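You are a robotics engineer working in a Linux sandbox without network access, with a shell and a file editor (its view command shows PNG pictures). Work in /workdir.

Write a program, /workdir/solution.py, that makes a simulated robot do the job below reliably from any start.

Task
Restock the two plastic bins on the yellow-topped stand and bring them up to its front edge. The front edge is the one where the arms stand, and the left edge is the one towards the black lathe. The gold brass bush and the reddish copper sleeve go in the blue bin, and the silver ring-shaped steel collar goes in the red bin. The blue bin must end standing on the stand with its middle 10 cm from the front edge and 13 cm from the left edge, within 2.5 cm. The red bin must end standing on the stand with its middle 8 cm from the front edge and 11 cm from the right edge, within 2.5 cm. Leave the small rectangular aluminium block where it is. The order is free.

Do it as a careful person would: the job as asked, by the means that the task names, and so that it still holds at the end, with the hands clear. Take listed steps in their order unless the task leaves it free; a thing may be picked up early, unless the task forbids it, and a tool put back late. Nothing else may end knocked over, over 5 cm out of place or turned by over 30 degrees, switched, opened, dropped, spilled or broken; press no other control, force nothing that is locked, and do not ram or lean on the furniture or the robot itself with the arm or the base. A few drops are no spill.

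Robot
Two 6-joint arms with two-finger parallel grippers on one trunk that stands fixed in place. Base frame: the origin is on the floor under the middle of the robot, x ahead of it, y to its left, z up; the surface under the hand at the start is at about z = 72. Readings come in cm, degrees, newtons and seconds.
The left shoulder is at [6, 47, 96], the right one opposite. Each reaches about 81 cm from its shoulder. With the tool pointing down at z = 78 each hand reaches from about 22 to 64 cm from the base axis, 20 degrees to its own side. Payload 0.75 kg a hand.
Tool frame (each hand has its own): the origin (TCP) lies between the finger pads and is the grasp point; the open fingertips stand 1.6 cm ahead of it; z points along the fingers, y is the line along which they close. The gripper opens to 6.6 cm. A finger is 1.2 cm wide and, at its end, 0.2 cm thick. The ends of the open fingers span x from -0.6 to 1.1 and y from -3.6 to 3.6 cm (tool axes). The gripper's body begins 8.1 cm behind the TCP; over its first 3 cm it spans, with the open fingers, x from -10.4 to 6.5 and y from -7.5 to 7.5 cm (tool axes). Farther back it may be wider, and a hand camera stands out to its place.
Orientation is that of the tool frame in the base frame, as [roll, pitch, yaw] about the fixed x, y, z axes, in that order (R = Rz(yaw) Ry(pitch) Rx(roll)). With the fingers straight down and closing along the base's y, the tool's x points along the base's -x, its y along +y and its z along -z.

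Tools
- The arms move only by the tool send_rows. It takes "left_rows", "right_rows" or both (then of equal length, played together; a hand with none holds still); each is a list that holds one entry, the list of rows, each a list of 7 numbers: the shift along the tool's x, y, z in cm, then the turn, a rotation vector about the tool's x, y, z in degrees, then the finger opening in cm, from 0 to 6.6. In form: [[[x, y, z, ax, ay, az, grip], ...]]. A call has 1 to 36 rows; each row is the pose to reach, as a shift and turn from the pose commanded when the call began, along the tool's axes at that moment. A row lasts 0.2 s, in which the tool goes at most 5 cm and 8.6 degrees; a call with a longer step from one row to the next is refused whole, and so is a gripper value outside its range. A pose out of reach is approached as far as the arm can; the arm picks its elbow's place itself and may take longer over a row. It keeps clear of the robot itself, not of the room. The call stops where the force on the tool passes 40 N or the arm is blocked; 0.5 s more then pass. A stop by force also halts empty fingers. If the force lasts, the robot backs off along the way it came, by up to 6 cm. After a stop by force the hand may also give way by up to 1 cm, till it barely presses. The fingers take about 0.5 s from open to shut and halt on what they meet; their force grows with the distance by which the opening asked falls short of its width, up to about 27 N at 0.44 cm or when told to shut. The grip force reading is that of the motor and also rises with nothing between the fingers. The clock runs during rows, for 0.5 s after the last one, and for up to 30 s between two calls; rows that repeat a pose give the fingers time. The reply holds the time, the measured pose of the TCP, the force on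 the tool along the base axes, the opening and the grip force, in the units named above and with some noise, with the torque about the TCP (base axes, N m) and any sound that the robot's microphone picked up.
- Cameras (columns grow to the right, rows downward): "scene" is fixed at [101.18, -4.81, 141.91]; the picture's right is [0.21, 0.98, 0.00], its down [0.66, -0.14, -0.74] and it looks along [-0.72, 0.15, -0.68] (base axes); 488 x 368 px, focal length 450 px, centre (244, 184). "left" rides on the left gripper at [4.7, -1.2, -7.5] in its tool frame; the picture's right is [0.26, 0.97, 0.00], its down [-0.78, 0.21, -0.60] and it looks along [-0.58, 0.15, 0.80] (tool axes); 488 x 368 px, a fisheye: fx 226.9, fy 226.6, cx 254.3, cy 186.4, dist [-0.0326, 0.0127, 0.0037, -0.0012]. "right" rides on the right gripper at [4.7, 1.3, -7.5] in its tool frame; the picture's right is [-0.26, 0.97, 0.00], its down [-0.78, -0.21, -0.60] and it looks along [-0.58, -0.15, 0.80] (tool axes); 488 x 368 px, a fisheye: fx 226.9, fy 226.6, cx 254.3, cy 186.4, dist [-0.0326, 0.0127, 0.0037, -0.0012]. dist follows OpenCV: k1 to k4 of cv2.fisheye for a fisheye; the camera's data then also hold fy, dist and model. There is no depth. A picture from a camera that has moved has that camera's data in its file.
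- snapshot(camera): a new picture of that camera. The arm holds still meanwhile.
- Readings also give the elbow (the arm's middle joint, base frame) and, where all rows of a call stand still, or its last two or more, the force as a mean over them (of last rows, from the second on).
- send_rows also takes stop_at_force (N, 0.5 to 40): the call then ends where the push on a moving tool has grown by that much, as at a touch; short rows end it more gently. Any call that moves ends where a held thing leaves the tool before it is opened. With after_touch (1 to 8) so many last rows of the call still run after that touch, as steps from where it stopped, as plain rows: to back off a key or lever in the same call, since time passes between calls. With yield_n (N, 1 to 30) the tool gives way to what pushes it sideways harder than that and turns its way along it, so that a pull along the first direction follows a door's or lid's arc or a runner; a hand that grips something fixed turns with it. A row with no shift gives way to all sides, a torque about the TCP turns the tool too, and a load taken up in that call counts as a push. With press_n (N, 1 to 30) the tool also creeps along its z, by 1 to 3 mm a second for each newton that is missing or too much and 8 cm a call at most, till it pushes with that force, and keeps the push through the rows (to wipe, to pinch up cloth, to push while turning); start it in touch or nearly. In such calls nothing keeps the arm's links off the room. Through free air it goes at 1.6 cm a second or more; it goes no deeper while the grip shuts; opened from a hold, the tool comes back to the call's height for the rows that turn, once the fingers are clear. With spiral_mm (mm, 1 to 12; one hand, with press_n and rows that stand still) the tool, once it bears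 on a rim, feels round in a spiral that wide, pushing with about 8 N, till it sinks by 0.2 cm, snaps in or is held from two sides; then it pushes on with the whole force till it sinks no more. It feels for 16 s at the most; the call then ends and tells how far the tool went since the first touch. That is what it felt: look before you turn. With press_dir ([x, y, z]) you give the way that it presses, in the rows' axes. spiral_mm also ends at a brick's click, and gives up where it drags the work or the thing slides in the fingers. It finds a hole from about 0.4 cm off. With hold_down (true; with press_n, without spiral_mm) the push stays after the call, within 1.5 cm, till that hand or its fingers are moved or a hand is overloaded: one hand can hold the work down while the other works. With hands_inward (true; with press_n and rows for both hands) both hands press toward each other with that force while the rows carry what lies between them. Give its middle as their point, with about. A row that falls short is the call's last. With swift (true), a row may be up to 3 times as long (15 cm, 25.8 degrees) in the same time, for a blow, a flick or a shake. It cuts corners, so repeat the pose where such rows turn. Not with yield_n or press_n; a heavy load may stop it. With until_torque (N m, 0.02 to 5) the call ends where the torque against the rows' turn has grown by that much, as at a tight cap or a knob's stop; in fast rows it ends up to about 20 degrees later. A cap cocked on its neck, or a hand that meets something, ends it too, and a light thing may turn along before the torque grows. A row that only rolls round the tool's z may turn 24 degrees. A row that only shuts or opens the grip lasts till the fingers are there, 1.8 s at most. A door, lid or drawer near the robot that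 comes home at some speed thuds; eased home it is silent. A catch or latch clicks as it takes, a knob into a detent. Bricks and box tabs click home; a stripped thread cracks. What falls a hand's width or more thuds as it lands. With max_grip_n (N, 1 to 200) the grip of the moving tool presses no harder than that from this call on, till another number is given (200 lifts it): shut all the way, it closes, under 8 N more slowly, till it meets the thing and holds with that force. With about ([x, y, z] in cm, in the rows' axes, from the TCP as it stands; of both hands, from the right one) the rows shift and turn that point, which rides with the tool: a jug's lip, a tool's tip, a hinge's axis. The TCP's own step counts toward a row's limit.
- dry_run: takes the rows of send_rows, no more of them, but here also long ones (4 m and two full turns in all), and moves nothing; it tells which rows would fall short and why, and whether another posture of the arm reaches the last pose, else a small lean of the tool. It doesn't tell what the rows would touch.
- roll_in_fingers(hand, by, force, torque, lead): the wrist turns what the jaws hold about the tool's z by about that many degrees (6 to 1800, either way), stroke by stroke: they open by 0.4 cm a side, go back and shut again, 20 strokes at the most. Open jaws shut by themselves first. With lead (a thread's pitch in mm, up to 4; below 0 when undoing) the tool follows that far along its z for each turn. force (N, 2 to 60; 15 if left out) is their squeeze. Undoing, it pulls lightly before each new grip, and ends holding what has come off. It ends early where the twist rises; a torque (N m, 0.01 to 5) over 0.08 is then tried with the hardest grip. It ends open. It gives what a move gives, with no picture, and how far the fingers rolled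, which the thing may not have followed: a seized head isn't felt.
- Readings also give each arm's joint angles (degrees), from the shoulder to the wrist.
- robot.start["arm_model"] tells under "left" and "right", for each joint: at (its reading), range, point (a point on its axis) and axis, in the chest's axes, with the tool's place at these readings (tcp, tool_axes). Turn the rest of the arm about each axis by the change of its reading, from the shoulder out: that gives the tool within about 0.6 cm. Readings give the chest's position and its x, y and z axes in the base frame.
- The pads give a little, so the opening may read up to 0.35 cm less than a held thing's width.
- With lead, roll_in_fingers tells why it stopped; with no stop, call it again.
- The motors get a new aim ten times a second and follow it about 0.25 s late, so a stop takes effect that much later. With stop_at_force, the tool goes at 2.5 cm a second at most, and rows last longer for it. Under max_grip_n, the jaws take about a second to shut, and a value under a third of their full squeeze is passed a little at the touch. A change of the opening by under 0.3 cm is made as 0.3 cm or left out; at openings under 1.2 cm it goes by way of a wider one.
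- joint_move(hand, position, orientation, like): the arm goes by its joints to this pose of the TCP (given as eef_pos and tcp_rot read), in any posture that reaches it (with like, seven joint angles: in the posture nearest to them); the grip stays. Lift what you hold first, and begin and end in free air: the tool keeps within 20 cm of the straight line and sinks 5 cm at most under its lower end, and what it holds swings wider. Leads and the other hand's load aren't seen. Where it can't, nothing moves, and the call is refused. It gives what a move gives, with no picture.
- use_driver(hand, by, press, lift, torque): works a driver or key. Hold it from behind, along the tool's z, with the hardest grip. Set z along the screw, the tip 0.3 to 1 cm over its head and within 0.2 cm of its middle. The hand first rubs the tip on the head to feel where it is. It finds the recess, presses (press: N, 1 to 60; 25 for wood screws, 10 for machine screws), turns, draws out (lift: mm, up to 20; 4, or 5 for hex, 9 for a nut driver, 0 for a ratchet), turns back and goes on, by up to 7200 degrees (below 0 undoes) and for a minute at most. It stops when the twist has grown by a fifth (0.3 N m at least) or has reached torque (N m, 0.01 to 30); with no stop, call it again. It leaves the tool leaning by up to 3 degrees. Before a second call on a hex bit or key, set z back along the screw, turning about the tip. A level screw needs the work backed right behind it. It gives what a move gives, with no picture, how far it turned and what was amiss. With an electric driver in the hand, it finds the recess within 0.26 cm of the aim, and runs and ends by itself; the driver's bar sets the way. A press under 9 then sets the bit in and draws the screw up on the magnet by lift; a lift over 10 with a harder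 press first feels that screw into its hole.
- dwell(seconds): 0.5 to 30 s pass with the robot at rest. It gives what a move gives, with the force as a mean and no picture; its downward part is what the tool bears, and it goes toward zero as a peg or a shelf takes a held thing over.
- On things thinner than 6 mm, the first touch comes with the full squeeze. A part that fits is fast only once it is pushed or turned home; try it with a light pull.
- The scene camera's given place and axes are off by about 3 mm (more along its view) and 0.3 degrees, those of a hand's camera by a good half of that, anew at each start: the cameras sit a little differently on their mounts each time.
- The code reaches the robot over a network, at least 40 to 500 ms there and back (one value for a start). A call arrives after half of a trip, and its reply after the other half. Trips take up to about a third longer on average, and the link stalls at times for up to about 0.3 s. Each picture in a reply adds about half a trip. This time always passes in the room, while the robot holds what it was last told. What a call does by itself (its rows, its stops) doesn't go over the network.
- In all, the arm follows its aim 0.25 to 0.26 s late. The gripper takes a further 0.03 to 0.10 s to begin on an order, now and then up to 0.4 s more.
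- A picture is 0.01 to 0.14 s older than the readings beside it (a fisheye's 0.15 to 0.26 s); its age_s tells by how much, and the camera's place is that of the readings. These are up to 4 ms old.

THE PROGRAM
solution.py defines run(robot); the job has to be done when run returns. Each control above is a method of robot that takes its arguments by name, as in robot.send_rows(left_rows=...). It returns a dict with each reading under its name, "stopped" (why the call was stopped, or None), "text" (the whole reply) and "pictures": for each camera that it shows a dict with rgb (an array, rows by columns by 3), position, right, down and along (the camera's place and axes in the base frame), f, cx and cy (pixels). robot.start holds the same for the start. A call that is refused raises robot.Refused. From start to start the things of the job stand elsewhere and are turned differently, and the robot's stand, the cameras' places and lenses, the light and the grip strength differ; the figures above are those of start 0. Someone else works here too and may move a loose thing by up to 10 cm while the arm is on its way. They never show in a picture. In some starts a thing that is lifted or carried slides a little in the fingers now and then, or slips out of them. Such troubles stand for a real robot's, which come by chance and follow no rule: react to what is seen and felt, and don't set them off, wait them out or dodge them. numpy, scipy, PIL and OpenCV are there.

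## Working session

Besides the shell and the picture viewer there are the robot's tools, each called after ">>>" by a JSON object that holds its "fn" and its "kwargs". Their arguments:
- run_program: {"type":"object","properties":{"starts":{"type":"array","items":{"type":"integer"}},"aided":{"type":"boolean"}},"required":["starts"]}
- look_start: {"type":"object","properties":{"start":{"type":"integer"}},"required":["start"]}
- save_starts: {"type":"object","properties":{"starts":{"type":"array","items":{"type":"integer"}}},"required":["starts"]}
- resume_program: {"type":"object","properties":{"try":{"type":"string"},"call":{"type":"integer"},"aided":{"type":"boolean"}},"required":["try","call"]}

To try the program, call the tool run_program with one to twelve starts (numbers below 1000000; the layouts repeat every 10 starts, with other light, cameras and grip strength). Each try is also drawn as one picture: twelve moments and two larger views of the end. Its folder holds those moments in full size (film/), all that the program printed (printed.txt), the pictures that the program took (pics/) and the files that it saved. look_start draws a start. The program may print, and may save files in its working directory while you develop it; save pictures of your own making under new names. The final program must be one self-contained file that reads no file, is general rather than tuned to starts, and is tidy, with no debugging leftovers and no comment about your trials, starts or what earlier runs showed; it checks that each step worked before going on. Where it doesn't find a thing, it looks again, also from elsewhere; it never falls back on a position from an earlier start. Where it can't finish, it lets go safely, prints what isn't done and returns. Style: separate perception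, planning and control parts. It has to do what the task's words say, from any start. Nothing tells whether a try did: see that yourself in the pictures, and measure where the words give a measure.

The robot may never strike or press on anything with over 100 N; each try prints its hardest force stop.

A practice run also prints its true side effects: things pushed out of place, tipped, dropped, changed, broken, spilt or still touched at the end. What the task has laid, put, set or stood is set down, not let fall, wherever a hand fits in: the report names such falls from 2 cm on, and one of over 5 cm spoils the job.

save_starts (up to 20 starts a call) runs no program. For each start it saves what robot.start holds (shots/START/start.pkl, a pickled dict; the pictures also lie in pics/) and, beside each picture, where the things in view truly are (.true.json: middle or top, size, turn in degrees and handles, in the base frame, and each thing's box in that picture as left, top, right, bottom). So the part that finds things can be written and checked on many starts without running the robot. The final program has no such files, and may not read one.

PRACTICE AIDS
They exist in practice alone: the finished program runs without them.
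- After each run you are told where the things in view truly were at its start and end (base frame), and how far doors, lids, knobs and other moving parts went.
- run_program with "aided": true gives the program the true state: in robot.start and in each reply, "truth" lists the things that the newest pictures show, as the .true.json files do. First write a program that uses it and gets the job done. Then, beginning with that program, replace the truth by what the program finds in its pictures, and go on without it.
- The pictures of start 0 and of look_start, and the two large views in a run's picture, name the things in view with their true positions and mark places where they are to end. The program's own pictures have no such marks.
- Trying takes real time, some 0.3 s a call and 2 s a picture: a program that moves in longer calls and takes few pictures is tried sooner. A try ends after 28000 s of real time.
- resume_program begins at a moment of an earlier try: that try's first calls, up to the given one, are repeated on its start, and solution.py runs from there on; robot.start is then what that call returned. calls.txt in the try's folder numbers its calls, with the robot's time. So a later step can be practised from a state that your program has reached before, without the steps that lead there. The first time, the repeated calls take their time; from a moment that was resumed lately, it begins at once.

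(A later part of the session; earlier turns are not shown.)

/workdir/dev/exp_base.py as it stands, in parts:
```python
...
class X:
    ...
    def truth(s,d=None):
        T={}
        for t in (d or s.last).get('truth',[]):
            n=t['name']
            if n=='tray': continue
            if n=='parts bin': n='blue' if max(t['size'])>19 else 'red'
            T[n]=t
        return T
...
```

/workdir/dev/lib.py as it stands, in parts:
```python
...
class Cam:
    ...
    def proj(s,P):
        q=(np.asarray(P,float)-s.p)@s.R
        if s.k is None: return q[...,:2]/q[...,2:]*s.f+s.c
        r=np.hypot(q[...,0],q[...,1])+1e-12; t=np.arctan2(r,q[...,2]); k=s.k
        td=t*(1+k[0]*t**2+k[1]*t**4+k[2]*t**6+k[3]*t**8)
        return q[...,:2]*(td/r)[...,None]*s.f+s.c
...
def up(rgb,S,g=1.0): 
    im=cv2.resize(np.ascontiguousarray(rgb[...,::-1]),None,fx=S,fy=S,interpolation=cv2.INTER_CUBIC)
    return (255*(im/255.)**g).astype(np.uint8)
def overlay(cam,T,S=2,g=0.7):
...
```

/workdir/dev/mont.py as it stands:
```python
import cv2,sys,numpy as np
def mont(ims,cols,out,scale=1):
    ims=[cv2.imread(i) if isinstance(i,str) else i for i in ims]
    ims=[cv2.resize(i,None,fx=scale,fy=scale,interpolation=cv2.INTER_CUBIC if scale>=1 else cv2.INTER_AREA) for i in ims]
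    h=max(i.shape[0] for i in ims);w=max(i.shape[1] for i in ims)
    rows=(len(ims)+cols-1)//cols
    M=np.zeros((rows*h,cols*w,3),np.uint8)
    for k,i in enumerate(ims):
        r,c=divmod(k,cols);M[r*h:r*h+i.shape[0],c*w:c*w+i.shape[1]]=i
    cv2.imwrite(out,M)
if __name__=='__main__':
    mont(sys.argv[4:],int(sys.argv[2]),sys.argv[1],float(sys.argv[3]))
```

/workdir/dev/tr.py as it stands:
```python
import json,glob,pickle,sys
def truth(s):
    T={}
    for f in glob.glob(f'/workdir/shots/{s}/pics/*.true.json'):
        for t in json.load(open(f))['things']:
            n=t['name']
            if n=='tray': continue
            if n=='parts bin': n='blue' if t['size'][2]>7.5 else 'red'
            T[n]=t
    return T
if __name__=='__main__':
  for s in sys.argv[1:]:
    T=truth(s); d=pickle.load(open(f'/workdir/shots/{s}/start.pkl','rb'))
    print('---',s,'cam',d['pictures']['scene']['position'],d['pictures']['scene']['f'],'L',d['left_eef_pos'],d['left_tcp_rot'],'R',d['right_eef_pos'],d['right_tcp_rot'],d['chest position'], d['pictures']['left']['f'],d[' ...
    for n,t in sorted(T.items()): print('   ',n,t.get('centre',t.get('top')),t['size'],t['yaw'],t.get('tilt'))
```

```bash
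cd /workdir; cat >> dev/lib.py <<'E'
def fk(m,q):
    p=np.array(m['tcp']);R=np.array(m['tool_axes']).T
    for j in range(6,-1,-1):
        a=np.array(m['axis'][j]); 
        if not a.any(): continue
        M=Rot.from_rotvec(a/np.linalg.norm(a)*(q[j]-m['at'][j]),degrees=True).as_matrix(); o=np.array(m['point'][j]); p=M@(p-o)+o; R=M@R
    return p+[0,0,96],R
def ik(m,p,R,q0):
    from scipy.optimize import least_squares
    idx=[0,1,3,4,5,6]
    def f(v):
        q=np.zeros(7);q[idx]=v;a,B=fk(m,q);return np.r_[a-p,Rot.from_matrix(B@R.T).as_rotvec()*20]
    return least_squares(f,np.array(q0)[idx]).x
E
python3 - <<'E'
import sys; sys.path.insert(0,'dev')
from lib import *
np.set_printoptions(precision=1,suppress=True,linewidth=200,floatmode='fixed',sign=' ')
r='runs/003_start2/'
L=pickle.load(open(r+'log.pkl','rb')); rec=pickle.load(open(r+'rec.pkl','rb')); M=L[0]['arm_model']
prev={}
for h,p,R,q,pm,rm,F in rec[:38]:
    qc=ik(M[h],p,R,q); qm=np.array(q)[[0,1,3,4,5,6]]
    print(h[0],'r%.0f'%np.hypot(p[0]-6,p[1]-(47 if h=='left' else -47)),'z',p[2],'dq',qc-prev.get(h,qc),'e',qm-qc,'ep',np.array(pm)-p); prev[h]=qc
print(np.round(fk(M[h],q)[0]-pm,2).tolist())
E
```

```text
l r41 z 105.0 dq [ 0.0  0.0  0.0  0.0  0.0  0.0] e [ 0.0  1.3  0.1  0.0 -0.0  0.4] ep [ 0.1 -0.1 -1.0]
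r r47 z 105.0 dq [ 0.0  0.0  0.0  0.0  0.0  0.0] e [ 0.1  0.1  1.0  0.1 -0.1  0.3] ep [-0.3 -0.0 -0.6]
l r44 z 92.0 dq [ -0.0   9.4  11.7   0.0 -21.0  59.6] e [-0.0  0.2 -0.1 -0.2  0.4 -0.0] ep [-0.1  0.1 -0.1]
l r44 z 87.0 dq [-0.0  3.9  4.3 -0.0 -8.1 -0.0] e [ 0.1  0.3 -0.2 -0.2  0.3  0.2] ep [-0.0  0.0 -0.1]
l r44 z 84.0 dq [-0.0  2.9  1.8 -0.0 -4.7 -0.0] e [ 0.1  0.3 -0.2 -0.2  0.4  0.2] ep [-0.0  0.0 -0.1]
l r43 z 84.0 dq [-0.1 -1.2  2.1 -0.0 -0.9 -0.1] e [ 0.2  1.5 -0.2 -0.2  0.3  0.3] ep [-0.3  0.1 -1.0]
l r43 z 84.0 dq [ 0.2  0.5 -0.9  0.0  0.4  0.2] e [-0.0  1.0  0.6 -0.2 -0.1  0.1] ep [-0.5  0.3 -1.0]
l r43 z 84.0 dq [ 0.0  0.0  0.0  0.0  0.0  0.0] e [-0.0  1.0  0.6 -0.2 -0.1  0.1] ep [-0.5  0.3 -1.0]
l r43 z 90.0 dq [ 0.0 -5.4 -4.1  0.0  9.5  0.0] e [-0.0  2.3  0.9 -0.2 -0.4  0.1] ep [-0.5  0.4 -2.1]
l r53 z 92.0 dq [ 19.1  18.7 -35.6  -0.0  16.9  -7.1] e [-0.1 -0.4  2.2 -0.2 -0.9  0.1] ep [-0.2  0.6 -0.8]
l r53 z 87.0 dq [ 0.0  2.3  5.5 -0.0 -7.9  0.0] e [-0.1  0.2  0.2 -0.2 -0.1  0.1] ep [ 0.1  0.2 -0.3]
l r53 z 84.0 dq [ 0.0  2.0  2.2 -0.0 -4.2  0.0] e [-0.1  0.1  0.5 -0.2 -0.1  0.1] ep [-0.0  0.3 -0.4]
l r53 z 84.0 dq [-0.2 -0.4  0.8 -0.0 -0.4 -0.2] e [ 0.1  0.7  0.3 -0.2 -0.0  0.2] ep [-0.2  0.2 -0.7]
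l r53 z 84.0 dq [ 0.4 -0.4  0.7  0.0 -0.3  0.4] e [-0.2  1.1  0.3 -0.2 -0.1 -0.2] ep [-0.1  0.4 -1.1]
l r53 z 84.0 dq [ 0.0  0.0  0.0  0.0  0.0  0.0] e [-0.2  1.1  0.3 -0.2 -0.1 -0.2] ep [-0.1  0.4 -1.1]
l r53 z 90.0 dq [-0.0 -3.7 -5.1  0.0  8.8 -0.0] e [-0.1  2.4  1.3 -0.2 -0.6 -0.2] ep [-0.4  0.6 -2.9]
l r55 z 92.0 dq [  5.3   4.4 -11.9   0.0   7.5   6.2] e [-0.2  0.0  1.7 -0.1 -0.8 -0.3] ep [-0.0  0.5 -0.9]
l r55 z 87.0 dq [-0.0  1.8  6.3 -0.0 -8.1  0.0] e [-0.0  0.2  0.4 -0.1 -0.2 -0.1] ep [-0.1  0.1 -0.4]
l r55 z 84.0 dq [-0.0  1.8  2.4 -0.0 -4.3  0.0] e [-0.0  0.3  0.0 -0.1  0.1 -0.1] ep [-0.0  0.1 -0.3]
l r55 z 84.0 dq [ 0.4  0.6 -1.1  0.0  0.5  0.4] e [-0.2  0.3  0.9 -0.1 -0.3 -0.4] ep [-0.0  0.5 -0.8]
l r55 z 84.0 dq [ 0.1 -0.2  0.4  0.0 -0.2  0.1] e [-0.2  0.5  0.5 -0.1 -0.1 -0.4] ep [ 0.0  0.4 -0.8]
l r55 z 84.0 dq [ 0.0  0.0  0.0  0.0  0.0  0.0] e [-0.2  0.5  0.5 -0.1 -0.1 -0.4] ep [-0.0  0.4 -0.8]
l r55 z 90.0 dq [ 0.0 -3.1 -5.9  0.0  9.0  0.0] e [-0.1  2.7  1.1 -0.1 -0.4 -0.2] ep [-0.3  0.6 -3.1]
l r53 z 92.0 dq [-0.9 -5.2  5.6  0.0 -0.4 50.3] e [ 0.1  2.9 -0.4 -0.1  0.2 -0.1] ep [-0.2  0.1 -2.4]
l r53 z 87.0 dq [-0.0  2.3  5.5  0.0 -7.9 -0.0] e [ 0.1  0.7  0.5 -0.1 -0.1  0.0] ep [-0.2  0.2 -0.8]
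l r53 z 84.0 dq [-0.0  2.0  2.2  0.0 -4.2 -0.0] e [ 0.0  0.1  0.4 -0.1 -0.1  0.0] ep [-0.1  0.2 -0.3]
l r53 z 84.0 dq [ 1.8 -0.1  0.1  0.0 -0.1  1.8] e [-0.1  0.2  0.5 -0.1 -0.2 -0.2] ep [ 0.0  0.3 -0.5]
l r53 z 84.0 dq [ 0.2  0.3 -0.5  0.0  0.2  0.2] e [-0.0  0.2  1.0 -0.1 -0.4  0.0] ep [-0.2  0.4 -0.7]
l r53 z 84.0 dq [ 0.0  0.0  0.0  0.0  0.0  0.0] e [-0.0  0.2  1.0 -0.1 -0.4  0.0] ep [-0.2  0.4 -0.7]
l r53 z 90.0 dq [ 0.0 -3.6 -5.3 -0.0  8.8  0.0] e [-0.0  2.4  1.3 -0.1 -0.3  0.0] ep [-0.4  0.7 -2.8]
l r35 z 92.0 dq [-19.7 -35.5  52.2  -0.0 -16.7 -29.9] e [ 0.6  1.9  0.0 -0.1  0.0  1.0] ep [-0.3 -0.2 -1.2]
l r35 z 87.0 dq [-0.0  5.0  4.3  0.0 -9.3 -0.0] e [ 0.2  0.3 -0.4 -0.1  0.4  0.6] ep [ 0.0 -0.1  0.0]
l r35 z 84.0 dq [ 0.0  3.7  1.9  0.0 -5.5 -0.0] e [ 0.2  0.1  0.1 -0.1  0.1  0.6] ep [-0.1 -0.0 -0.1]
l r36 z 84.0 dq [-0.3  1.7 -2.7 -0.0  1.0 -0.3] e [ 0.2  0.1  0.9 -0.1 -0.2  0.7] ep [-0.5  0.3 -0.4]
l r35 z 84.0 dq [-1.2 -1.1  1.7 -0.0 -0.6 -1.2] e [ 0.3  1.2 -0.0 -0.1  0.1  0.7] ep [-0.3  0.1 -0.7]
l r35 z 84.0 dq [ 0.0  0.0  0.0  0.0  0.0  0.0] e [ 0.3  1.2 -0.0 -0.1  0.1  0.7] ep [-0.3  0.1 -0.7]
l r35 z 90.0 dq [-0.0 -6.8 -4.2 -0.0 11.0  0.0] e [ 0.2  1.8  0.8 -0.1 -0.2  0.6] ep [-0.6  0.3 -1.5]
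l r44 z 92.0 dq [ 19.9  12.6 -22.7   0.0  10.1  21.6] e [-0.1  0.1  1.4 -0.0 -0.5 -0.3] ep [-0.3  0.5 -0.7]
[0.02, 0.02, -0.02]
```

```bash
cd /workdir; python3 - <<'E'
import sys; sys.path.insert(0,'dev')
from lib import *
np.set_printoptions(precision=2,suppress=True,linewidth=200,floatmode='fixed',sign=' ')
for s in (2,22,32):
  r=f'runs/003_start{s}/'
  L=pickle.load(open(r+'log.pkl','rb')); rec=pickle.load(open(r+'rec.pkl','rb')); M=L[0]['arm_model']
  prev={};D=[]
  for h,p,R,q,pm,rm,F in rec:
    qc=ik(M[h],p,R,q); qm=np.array(q)[[0,1,3,4,5,6]]
    D.append(np.r_[h=='left',np.hypot(p[0]-6,p[1]-(47 if h=='left' else -47)),qc-prev.get(h,qc),qm-qc]); prev[h]=qc
  D=np.array(D)
  for hl in (1,0):
    out=[]
    for nm,j in (('sh',1),('el',2)):
      for sg in (1,-1):
        m=(D[:,0]==hl)&(sg*D[:,2+j]>(2.8 if j==1 else 1.7)); c=np.polyfit(D[m,1]-50,D[m,8+j],1); out.append(f'{nm}{sg:+d}: {c[1]:.2f} {c[0]:+.3f}r sd{np.std(D[m,8+j]-np.polyval(c,D[m,1]-50)):.2f}')
    m=D[:,0]==hl; print(s,hl,' | '.join(out),'wr',np.polyfit(D[m,10],D[m,12],1))
L=pickle.load(open('runs/003_start22/log.pkl','rb'))
ims=[]
for s in (2,22,32):
  L=pickle.load(open(f'runs/003_start{s}/log.pkl','rb'))
  for i in (3,4,5):
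    cam=Cam(list(L[i]['pictures'].values())[0]); ims.append(overlay(cam,truth(12),1.3,0.8))
mont(ims,3,'v/a.png')
E
```

```text
2 1 sh+1: 0.05 -0.015r sd0.18 | sh-1: 2.47 +0.053r sd0.19 | el+1: 0.08 +0.007r sd0.29 | el-1: 1.32 +0.035r sd0.29 wr [-0.51  0.13]
2 0 sh+1: 0.35 -0.014r sd0.23 | sh-1: 2.76 +0.048r sd0.18 | el+1: -0.24 -0.005r sd0.26 | el-1: 0.78 +0.024r sd0.45 wr [-0.45  0.19]
22 1 sh+1: 0.25 -0.002r sd0.20 | sh-1: 2.45 +0.040r sd0.24 | el+1: -0.13 +0.016r sd0.29 | el-1: 1.08 +0.009r sd0.35 wr [-0.48  0.19]
22 0 sh+1: 0.21 +0.024r sd0.26 | sh-1: 2.63 +0.039r sd0.25 | el+1: -0.02 -0.004r sd0.35 | el-1: 0.92 -0.000r sd0.37 wr [-0.46  0.11]
32 1 sh+1: 0.21 -0.005r sd0.16 | sh-1: 2.66 +0.054r sd0.07 | el+1: -0.12 +0.005r sd0.21 | el-1: 0.90 +0.019r sd0.30 wr [-0.52  0.17]
32 0 sh+1: 0.36 -0.005r sd0.21 | sh-1: 2.75 +0.058r sd0.26 | el+1: 0.03 +0.014r sd0.34 | el-1: 0.71 +0.054r sd0.42 wr [-0.43  0.13]
```

View /workdir/v/a.png

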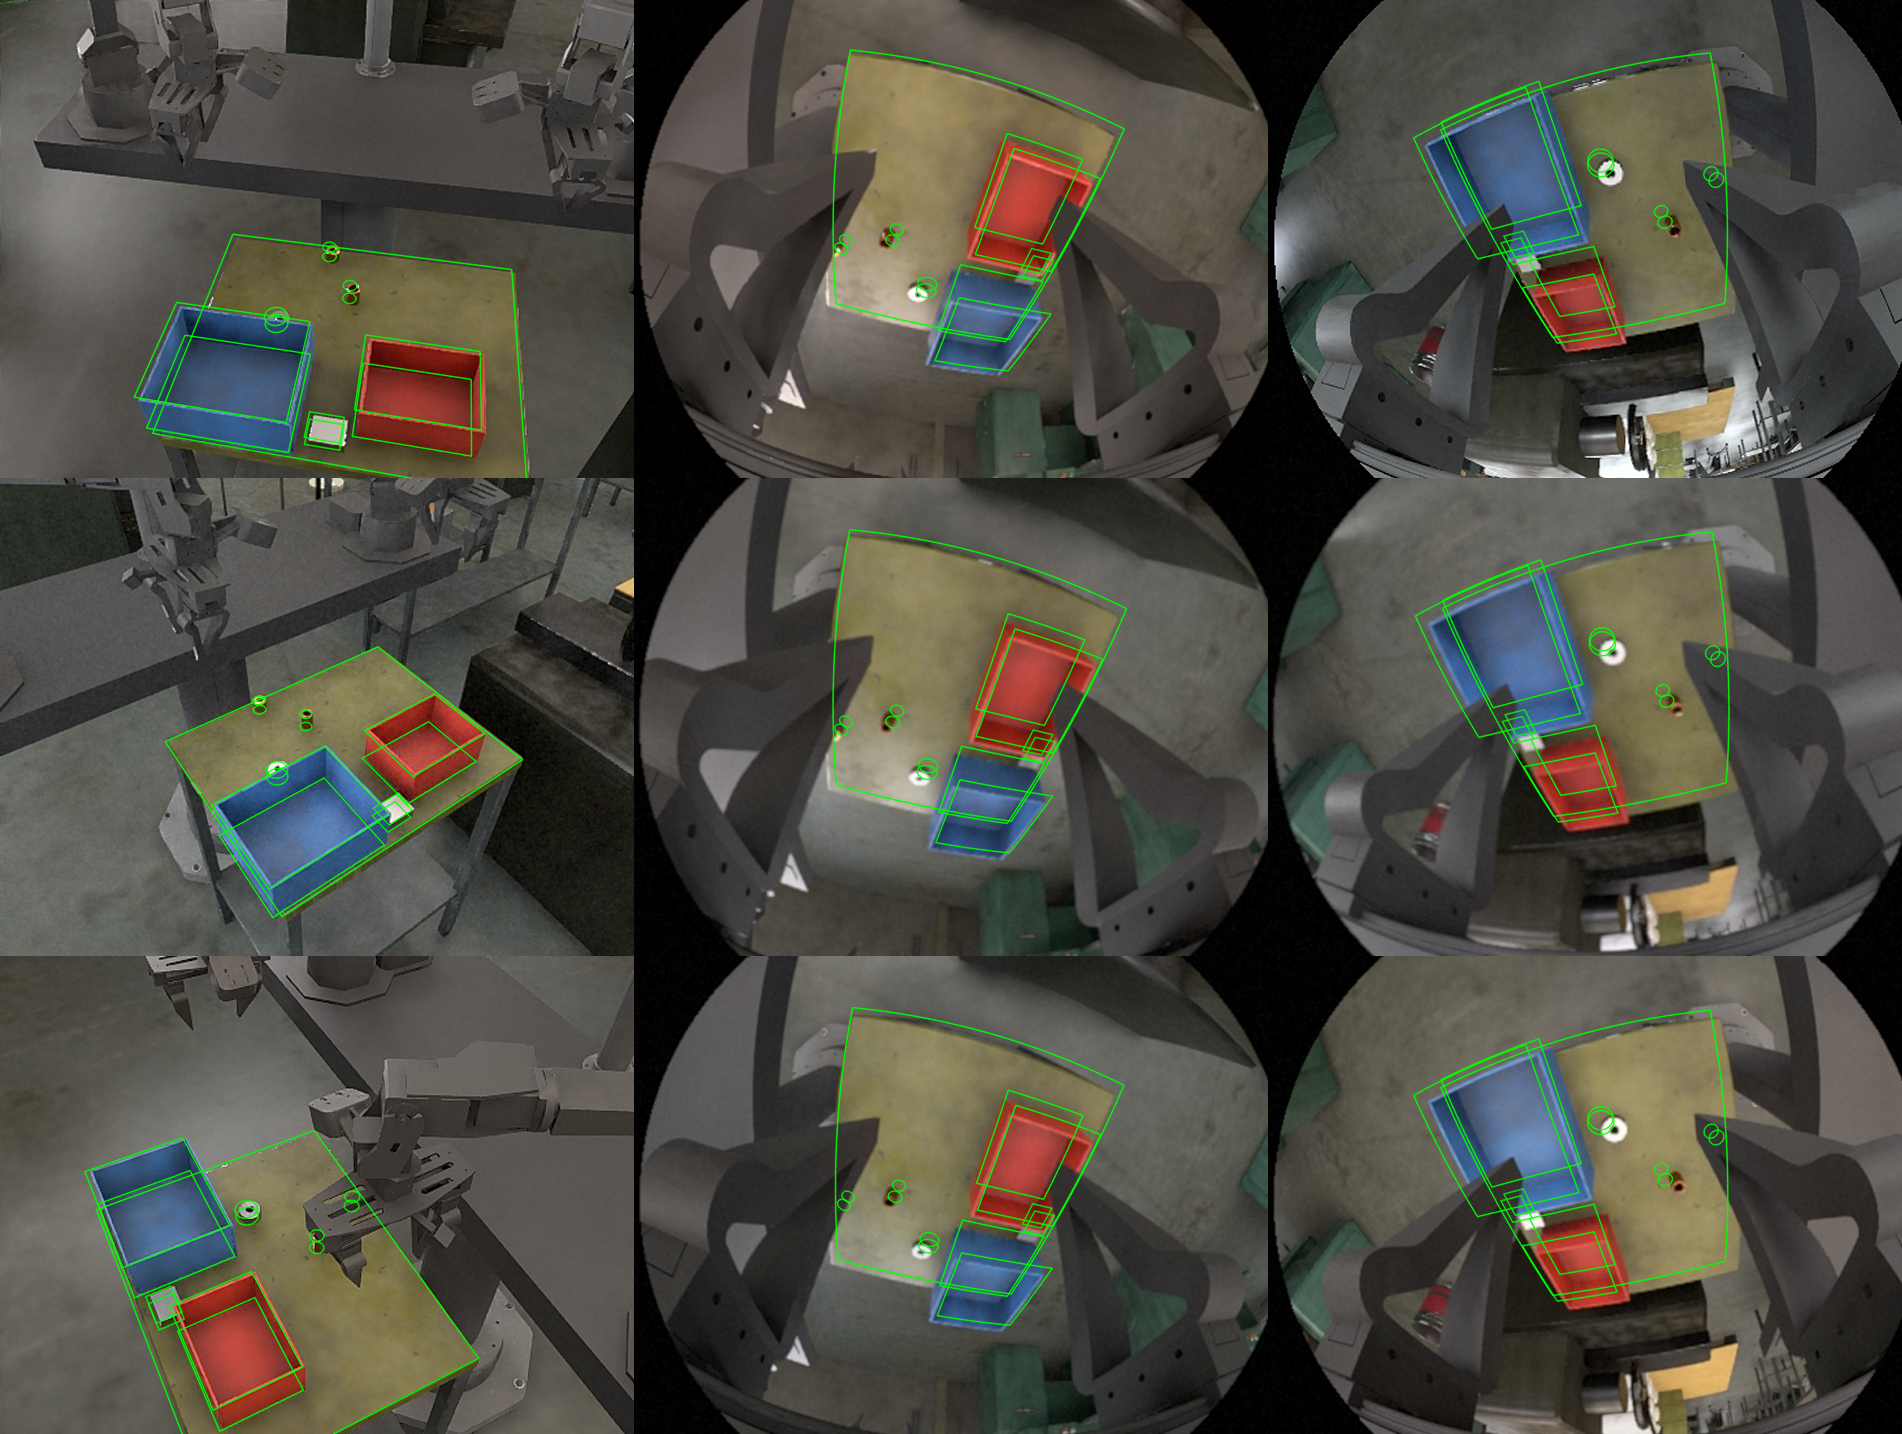

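```bash
cd /workdir; mkdir -p src; cat > src/a_model.py <<'E'
"""Restock the two bins on the yellow stand and bring them up to its front edge.

The program looks, plans one step, carries it out and looks again, until the
pictures show the job done. Lengths are in cm and angles in radians, in the
base frame, unless a name says otherwise.
"""
from dataclasses import dataclass, field, replace
from itertools import product

import cv2
import numpy as np
from scipy import ndimage
from scipy.optimize import linear_sum_assignment
from scipy.spatial.transform import Rotation

# =============================================================================
# Shapes of the things and of the robot
# =============================================================================

DEG = np.pi / 180
UP = np.array([0.0, 0.0, 1.0])

TOP = 72.0                                  # height of the stand's top
STAND_SIZE = (40.0, 50.0, 2.5)
BIN_SIZES = {"blue": (16.0, 20.0, 8.0), "red": (12.0, 16.0, 7.0)}
WALL = 0.4                                  # thickness of a bin's walls and floor
BLOCK_SIZE = (3.8, 4.8, 2.0)
PART_SIZES = {                              # radius, radius of the bore, length
    "brass bush": (1.2, 0.6, 2.4),
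    "copper sleeve": (1.1, 0.8, 3.2),
    "steel collar": (1.8, 0.65, 1.8),
}
HOMES = {"brass bush": "blue", "copper sleeve": "blue", "steel collar": "red"}
GOALS = {                                   # from the front edge, side (+1 is left), from that side
    "blue": (10.0, +1, 13.0),
    "red": (8.0, -1, 11.0),
}

SIDES = {"left": +1, "right": -1}
SHOULDERS = {hand: np.array([6.0, 47.0 * side, 96.0]) for hand, side in SIDES.items()}
UPPER_ARM, FOREARM, HAND_LENGTH = 30.6, 30.0, 20.0
FULL_OPENING = 6.6
TIP = 1.65                                  # the fingertips, along the tool's z
PAD_MIDDLE = 0.3                            # the fingers' centre line, along the tool's x


def wrap(angle, period=2 * np.pi):
    return (angle + period / 2) % period - period / 2


def heading(yaw):
    return np.array([np.cos(yaw), np.sin(yaw), 0.0])


def about_z(yaw):
    return np.column_stack([heading(yaw), heading(yaw + np.pi / 2), UP])


def unit(vectors):
    return vectors / (np.linalg.norm(vectors, axis=-1, keepdims=True) + 1e-12)


def grid(xs, ys, z=0.0):
    """Points on a level plane, indexed [x, y]."""
    x, y = np.meshgrid(xs, ys, indexing="ij")
    return np.stack([x, y, np.full(x.shape, z)], axis=-1)


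def span(half, step):
    """Values from about -half to half, zero among them."""
    count = int(half / step + 1e-6)
    return np.arange(-count, count + 1) * step


@dataclass(frozen=True, eq=False)
class Frame:
    """A rigid pose: an origin, and axes as columns."""
    origin: np.ndarray = field(default_factory=lambda: np.zeros(3))
    axes: np.ndarray = field(default_factory=lambda: np.eye(3))

    def to_world(self, points):
        return np.asarray(points) @ self.axes.T + self.origin

    def to_local(self, points):
        return (np.asarray(points) - self.origin) @ self.axes

    def __matmul__(self, other):
        return Frame(self.to_world(other.origin), self.axes @ other.axes)

    def inverse(self):
        return Frame(-self.origin @ self.axes, self.axes.T)

    def nudged(self, change):
        """Shifted by change[:3] and turned in place by the rotation vector change[3:]."""
        turn = Rotation.from_rotvec(change[3:]).as_matrix()
        return Frame(self.origin + change[:3], turn @ self.axes)

    def change_to(self, other):
        turn = Rotation.from_matrix(other.axes @ self.axes.T).as_rotvec()
        return np.concatenate([other.origin - self.origin, turn])


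@dataclass(frozen=True, eq=False)
class Box:
    """An upright box; foot is the middle of its underside."""
    name: str
    size: tuple
    foot: np.ndarray
    yaw: float = 0.0

    @property
    def half(self):
        return np.array(self.size) / 2

    @property
    def top(self):
        return self.foot[2] + self.size[2]

    @property
    def frame(self):
        return Frame(self.foot + UP * self.size[2] / 2, about_z(self.yaw))

    def gap(self, points):
        """Level distance from the footprint, negative inside it."""
        out = np.abs(self.frame.to_local(points)[..., :2]) - self.half[:2]
        return np.linalg.norm(np.maximum(out, 0), axis=-1) + np.minimum(out.max(axis=-1), 0)

    def walls_hide(self, eye, points):
        """Whether the line of sight to each point passes through a side of the box."""
        start = self.frame.to_local(eye)
        ray = self.frame.to_local(points) - start + 1e-9
        hidden = np.zeros(ray.shape[:-1], bool)
        for half in (self.half[:2], self.half[:2] - WALL):
            low, high = (-half - start[:2]) / ray[..., :2], (half - start[:2]) / ray[..., :2]
            enter, leave = np.minimum(low, high).max(axis=-1), np.maximum(low, high).min(axis=-1)
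            for t in (enter, leave):
                below_rim = start[2] + t * ray[..., 2] < self.half[2]
                hidden |= (enter < leave) & (t > 0) & (t < 1) & below_rim
        return hidden

    def outline(self, eye, step, silhouette_only=False):
        """Points on the edges that show from eye, with tangents and outward directions."""
        frame, half, basis = self.frame, self.half, np.eye(3)
        local_eye = frame.to_local(eye)
        rows = []
        for along, sign_a, sign_b in product(range(3), (-1, 1), (-1, 1)):
            a, b = (along + 1) % 3, (along + 2) % 3
            faces = int(sign_a * local_eye[a] > half[a]) + int(sign_b * local_eye[b] > half[b])
            if faces == 1 or (faces == 2 and not silhouette_only):
                out = sign_a * basis[a] + sign_b * basis[b]
                rows += [(out * half + t * basis[along], basis[along], out)
                         for t in span(half[along] - 0.3, step)]
        points, tangents, outward = np.array(rows).reshape(-1, 3, 3).transpose(1, 0, 2)
        return frame.to_world(points), tangents @ frame.axes.T, outward @ frame.axes.T


@dataclass(frozen=True, eq=False)
class Part:
    """A short tube, on end or lying along yaw; foot is the point under its middle."""
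    name: str
    foot: np.ndarray
    yaw: float = 0.0
    lying: bool = False

    @property
    def radius(self):
        return PART_SIZES[self.name][0]

    @property
    def length(self):
        return PART_SIZES[self.name][2]

    @property
    def top(self):
        return self.foot[2] + (2 * self.radius if self.lying else self.length)

    @property
    def frame(self):
        """At the middle, with z along the bore."""
        axes = about_z(self.yaw)
        middle = self.foot + UP * (self.top - self.foot[2]) / 2
        return Frame(middle, axes[:, [1, 2, 0]] if self.lying else axes)

    def gap(self, points):
        """Level distance from the footprint, negative inside it."""
        if self.lying:
            return Box(self.name, (self.length, 2 * self.radius, 0), self.foot, self.yaw).gap(points)
        return np.linalg.norm((points - self.foot)[..., :2], axis=-1) - self.radius

    def outline(self, eye, step):
        """Points on the rims and flanks that show from eye, with tangents and outward directions."""
        radius, bore, length = PART_SIZES[self.name]
        frame = self.frame
        local_eye = frame.to_local(eye)
        facing = np.arctan2(local_eye[1], local_eye[0])
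        graze = np.arccos(min(1.0, radius / (np.hypot(*local_eye[:2]) + 1e-9)))
        rows = []
        for end, ring in product((-1, 1), (radius, bore)):
            face_shows = end * local_eye[2] > length / 2
            for angle in np.linspace(-np.pi, np.pi, int(2 * np.pi * ring / step), endpoint=False):
                if face_shows or (ring == radius and abs(angle) < graze):
                    out = heading(facing + angle)
                    rows.append((ring * out + UP * end * length / 2, (-out[1], out[0], 0), out))
        if graze > 0:
            for out in (heading(facing - graze), heading(facing + graze)):
                rows += [(radius * out + UP * z, UP, out) for z in span(length / 2 - 0.2, step)]
        points, tangents, outward = np.array(rows).reshape(-1, 3, 3).transpose(1, 0, 2)
        return frame.to_world(points), tangents @ frame.axes.T, outward @ frame.axes.T


PLATFORM = Box("platform", (45.0, 120.0, 6.0), np.array([-5.0, 0.0, 77.4]))   # the arms stand on it


@dataclass
class World:
    """Where the things were last seen."""
    stand: Box = None
    block: Box = None
    bins: dict = field(default_factory=dict)
    parts: dict = field(default_factory=dict)

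    def bin_at(self, point):
        return next((name for name, box in self.bins.items() if box.gap(point) < 0), None)

    def is_stocked(self, name):
        return name in self.parts and self.bin_at(self.parts[name].foot) == HOMES[name]

    def goal(self, colour):
        from_front, side, from_side = GOALS[colour]
        half = self.stand.half
        return self.stand.frame.to_world([from_front - half[0], side * (half[1] - from_side), half[2]])

    def miss(self, colour):
        return np.linalg.norm((self.bins[colour].foot - self.goal(colour))[:2])


def block_of_points(xs, ys, zs):
    return np.array(list(product(xs, ys, zs)), float)


def gripper_pieces(opening):
    """The gripper as convex sets of points in the tool frame: finger slices, rail and cameras."""
    levels = (TIP, 0.5, -1.0, -2.3, -3.6, -5.0, -6.2, -7.2, -8.1)
    pieces = []
    for side in (-1, 1):
        slices = []
        for z in levels:
            half_width = np.interp(z, (-5.2, TIP), (2.8, 0.5))
            thickness = np.interp(z, (-4.5, TIP), (2.3, 0.2))
            slices.append(block_of_points(PAD_MIDDLE + np.linspace(-half_width, half_width, 3),
                                          side * (opening / 2 + np.array([0, thickness])), [z]))
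        pieces += [np.vstack(pair) for pair in zip(slices, slices[1:])]
    pieces.append(block_of_points((-2.5, 0.3, 3.1), np.linspace(-7.5, 7.5, 5), (-8.1, -11)))
    pieces.append(block_of_points((-10.4, -7.5, -4.5), (-2.4, 2.4), (-8.1, -13.5)))
    pieces.append(block_of_points((4.3, 6.5), (-2.2, 2.2), (-7.2, -9.5)))
    return pieces
E
python3 - <<'E'
import sys; sys.path.insert(0,'dev')
from lib import *
ims=[]
for s,c in [(17,'scene'),(10,'scene'),(15,'scene'),(6,'scene'),(3,'right'),(2,'left'),(1,'left'),(0,'left')]:
    rgb=start(s)['pictures'][c]['rgb']; f=cv2.GaussianBlur(rgb.astype(np.float32),(0,0),0.7)
    m=(f.min(-1)>30)&(f.max(-1)<220)&(f.min(-1)>0.7*f.max(-1)); g=np.median(f[m]/f[m].mean(-1,keepdims=True),0); print(s,c,g); f=f/g
    R,G,B=f.transpose(2,0,1)
    M=np.stack([(B-np.maximum(R,G))/(B+20),(np.minimum(R,G)-B)/(np.maximum(R,G)+20),(R-np.maximum(G,B)-abs(G-B))/(R+20)],-1)
    ims.append((np.clip(M*2.2,0,1)*255).astype(np.uint8))
mont(ims,4,'v/a.png')
ims=[]
for n in ('brass bush','copper sleeve','steel collar'):
 for cams in (('left','right'),('scene',)):
  for s in range(16):
    T=truth(s); d=start(s); p=np.array(T[n]['centre'])
    c=min(cams,key=lambda c:np.linalg.norm(d['pictures'][c]['position']-p)); cam=Cam(d['pictures'][c]); uv=cam.proj(p)+([0,4] if c!='scene' else 0)
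    ims.append(up(cv2.getRectSubPix(cam.rgb,(40,40),(round(uv[0])-.5,round(uv[1])-.5)),3,0.8))
mont(ims,16,'v/b.png')
E
```

```text
17 scene [1.0280974  0.9815409  0.99165136]
10 scene [1.0588357  1.0030416  0.93983614]
15 scene [1.0986418  0.99295115 0.9139062 ]
6 scene [0.9393959 1.0020525 1.06384  ]
3 right [1.1072764  1.0171416  0.87737226]
2 left [1.09899    0.99216205 0.90878594]
1 left [0.9457559 1.0050932 1.0529324]
0 left [0.9984815  0.99941355 1.0055479 ]
```

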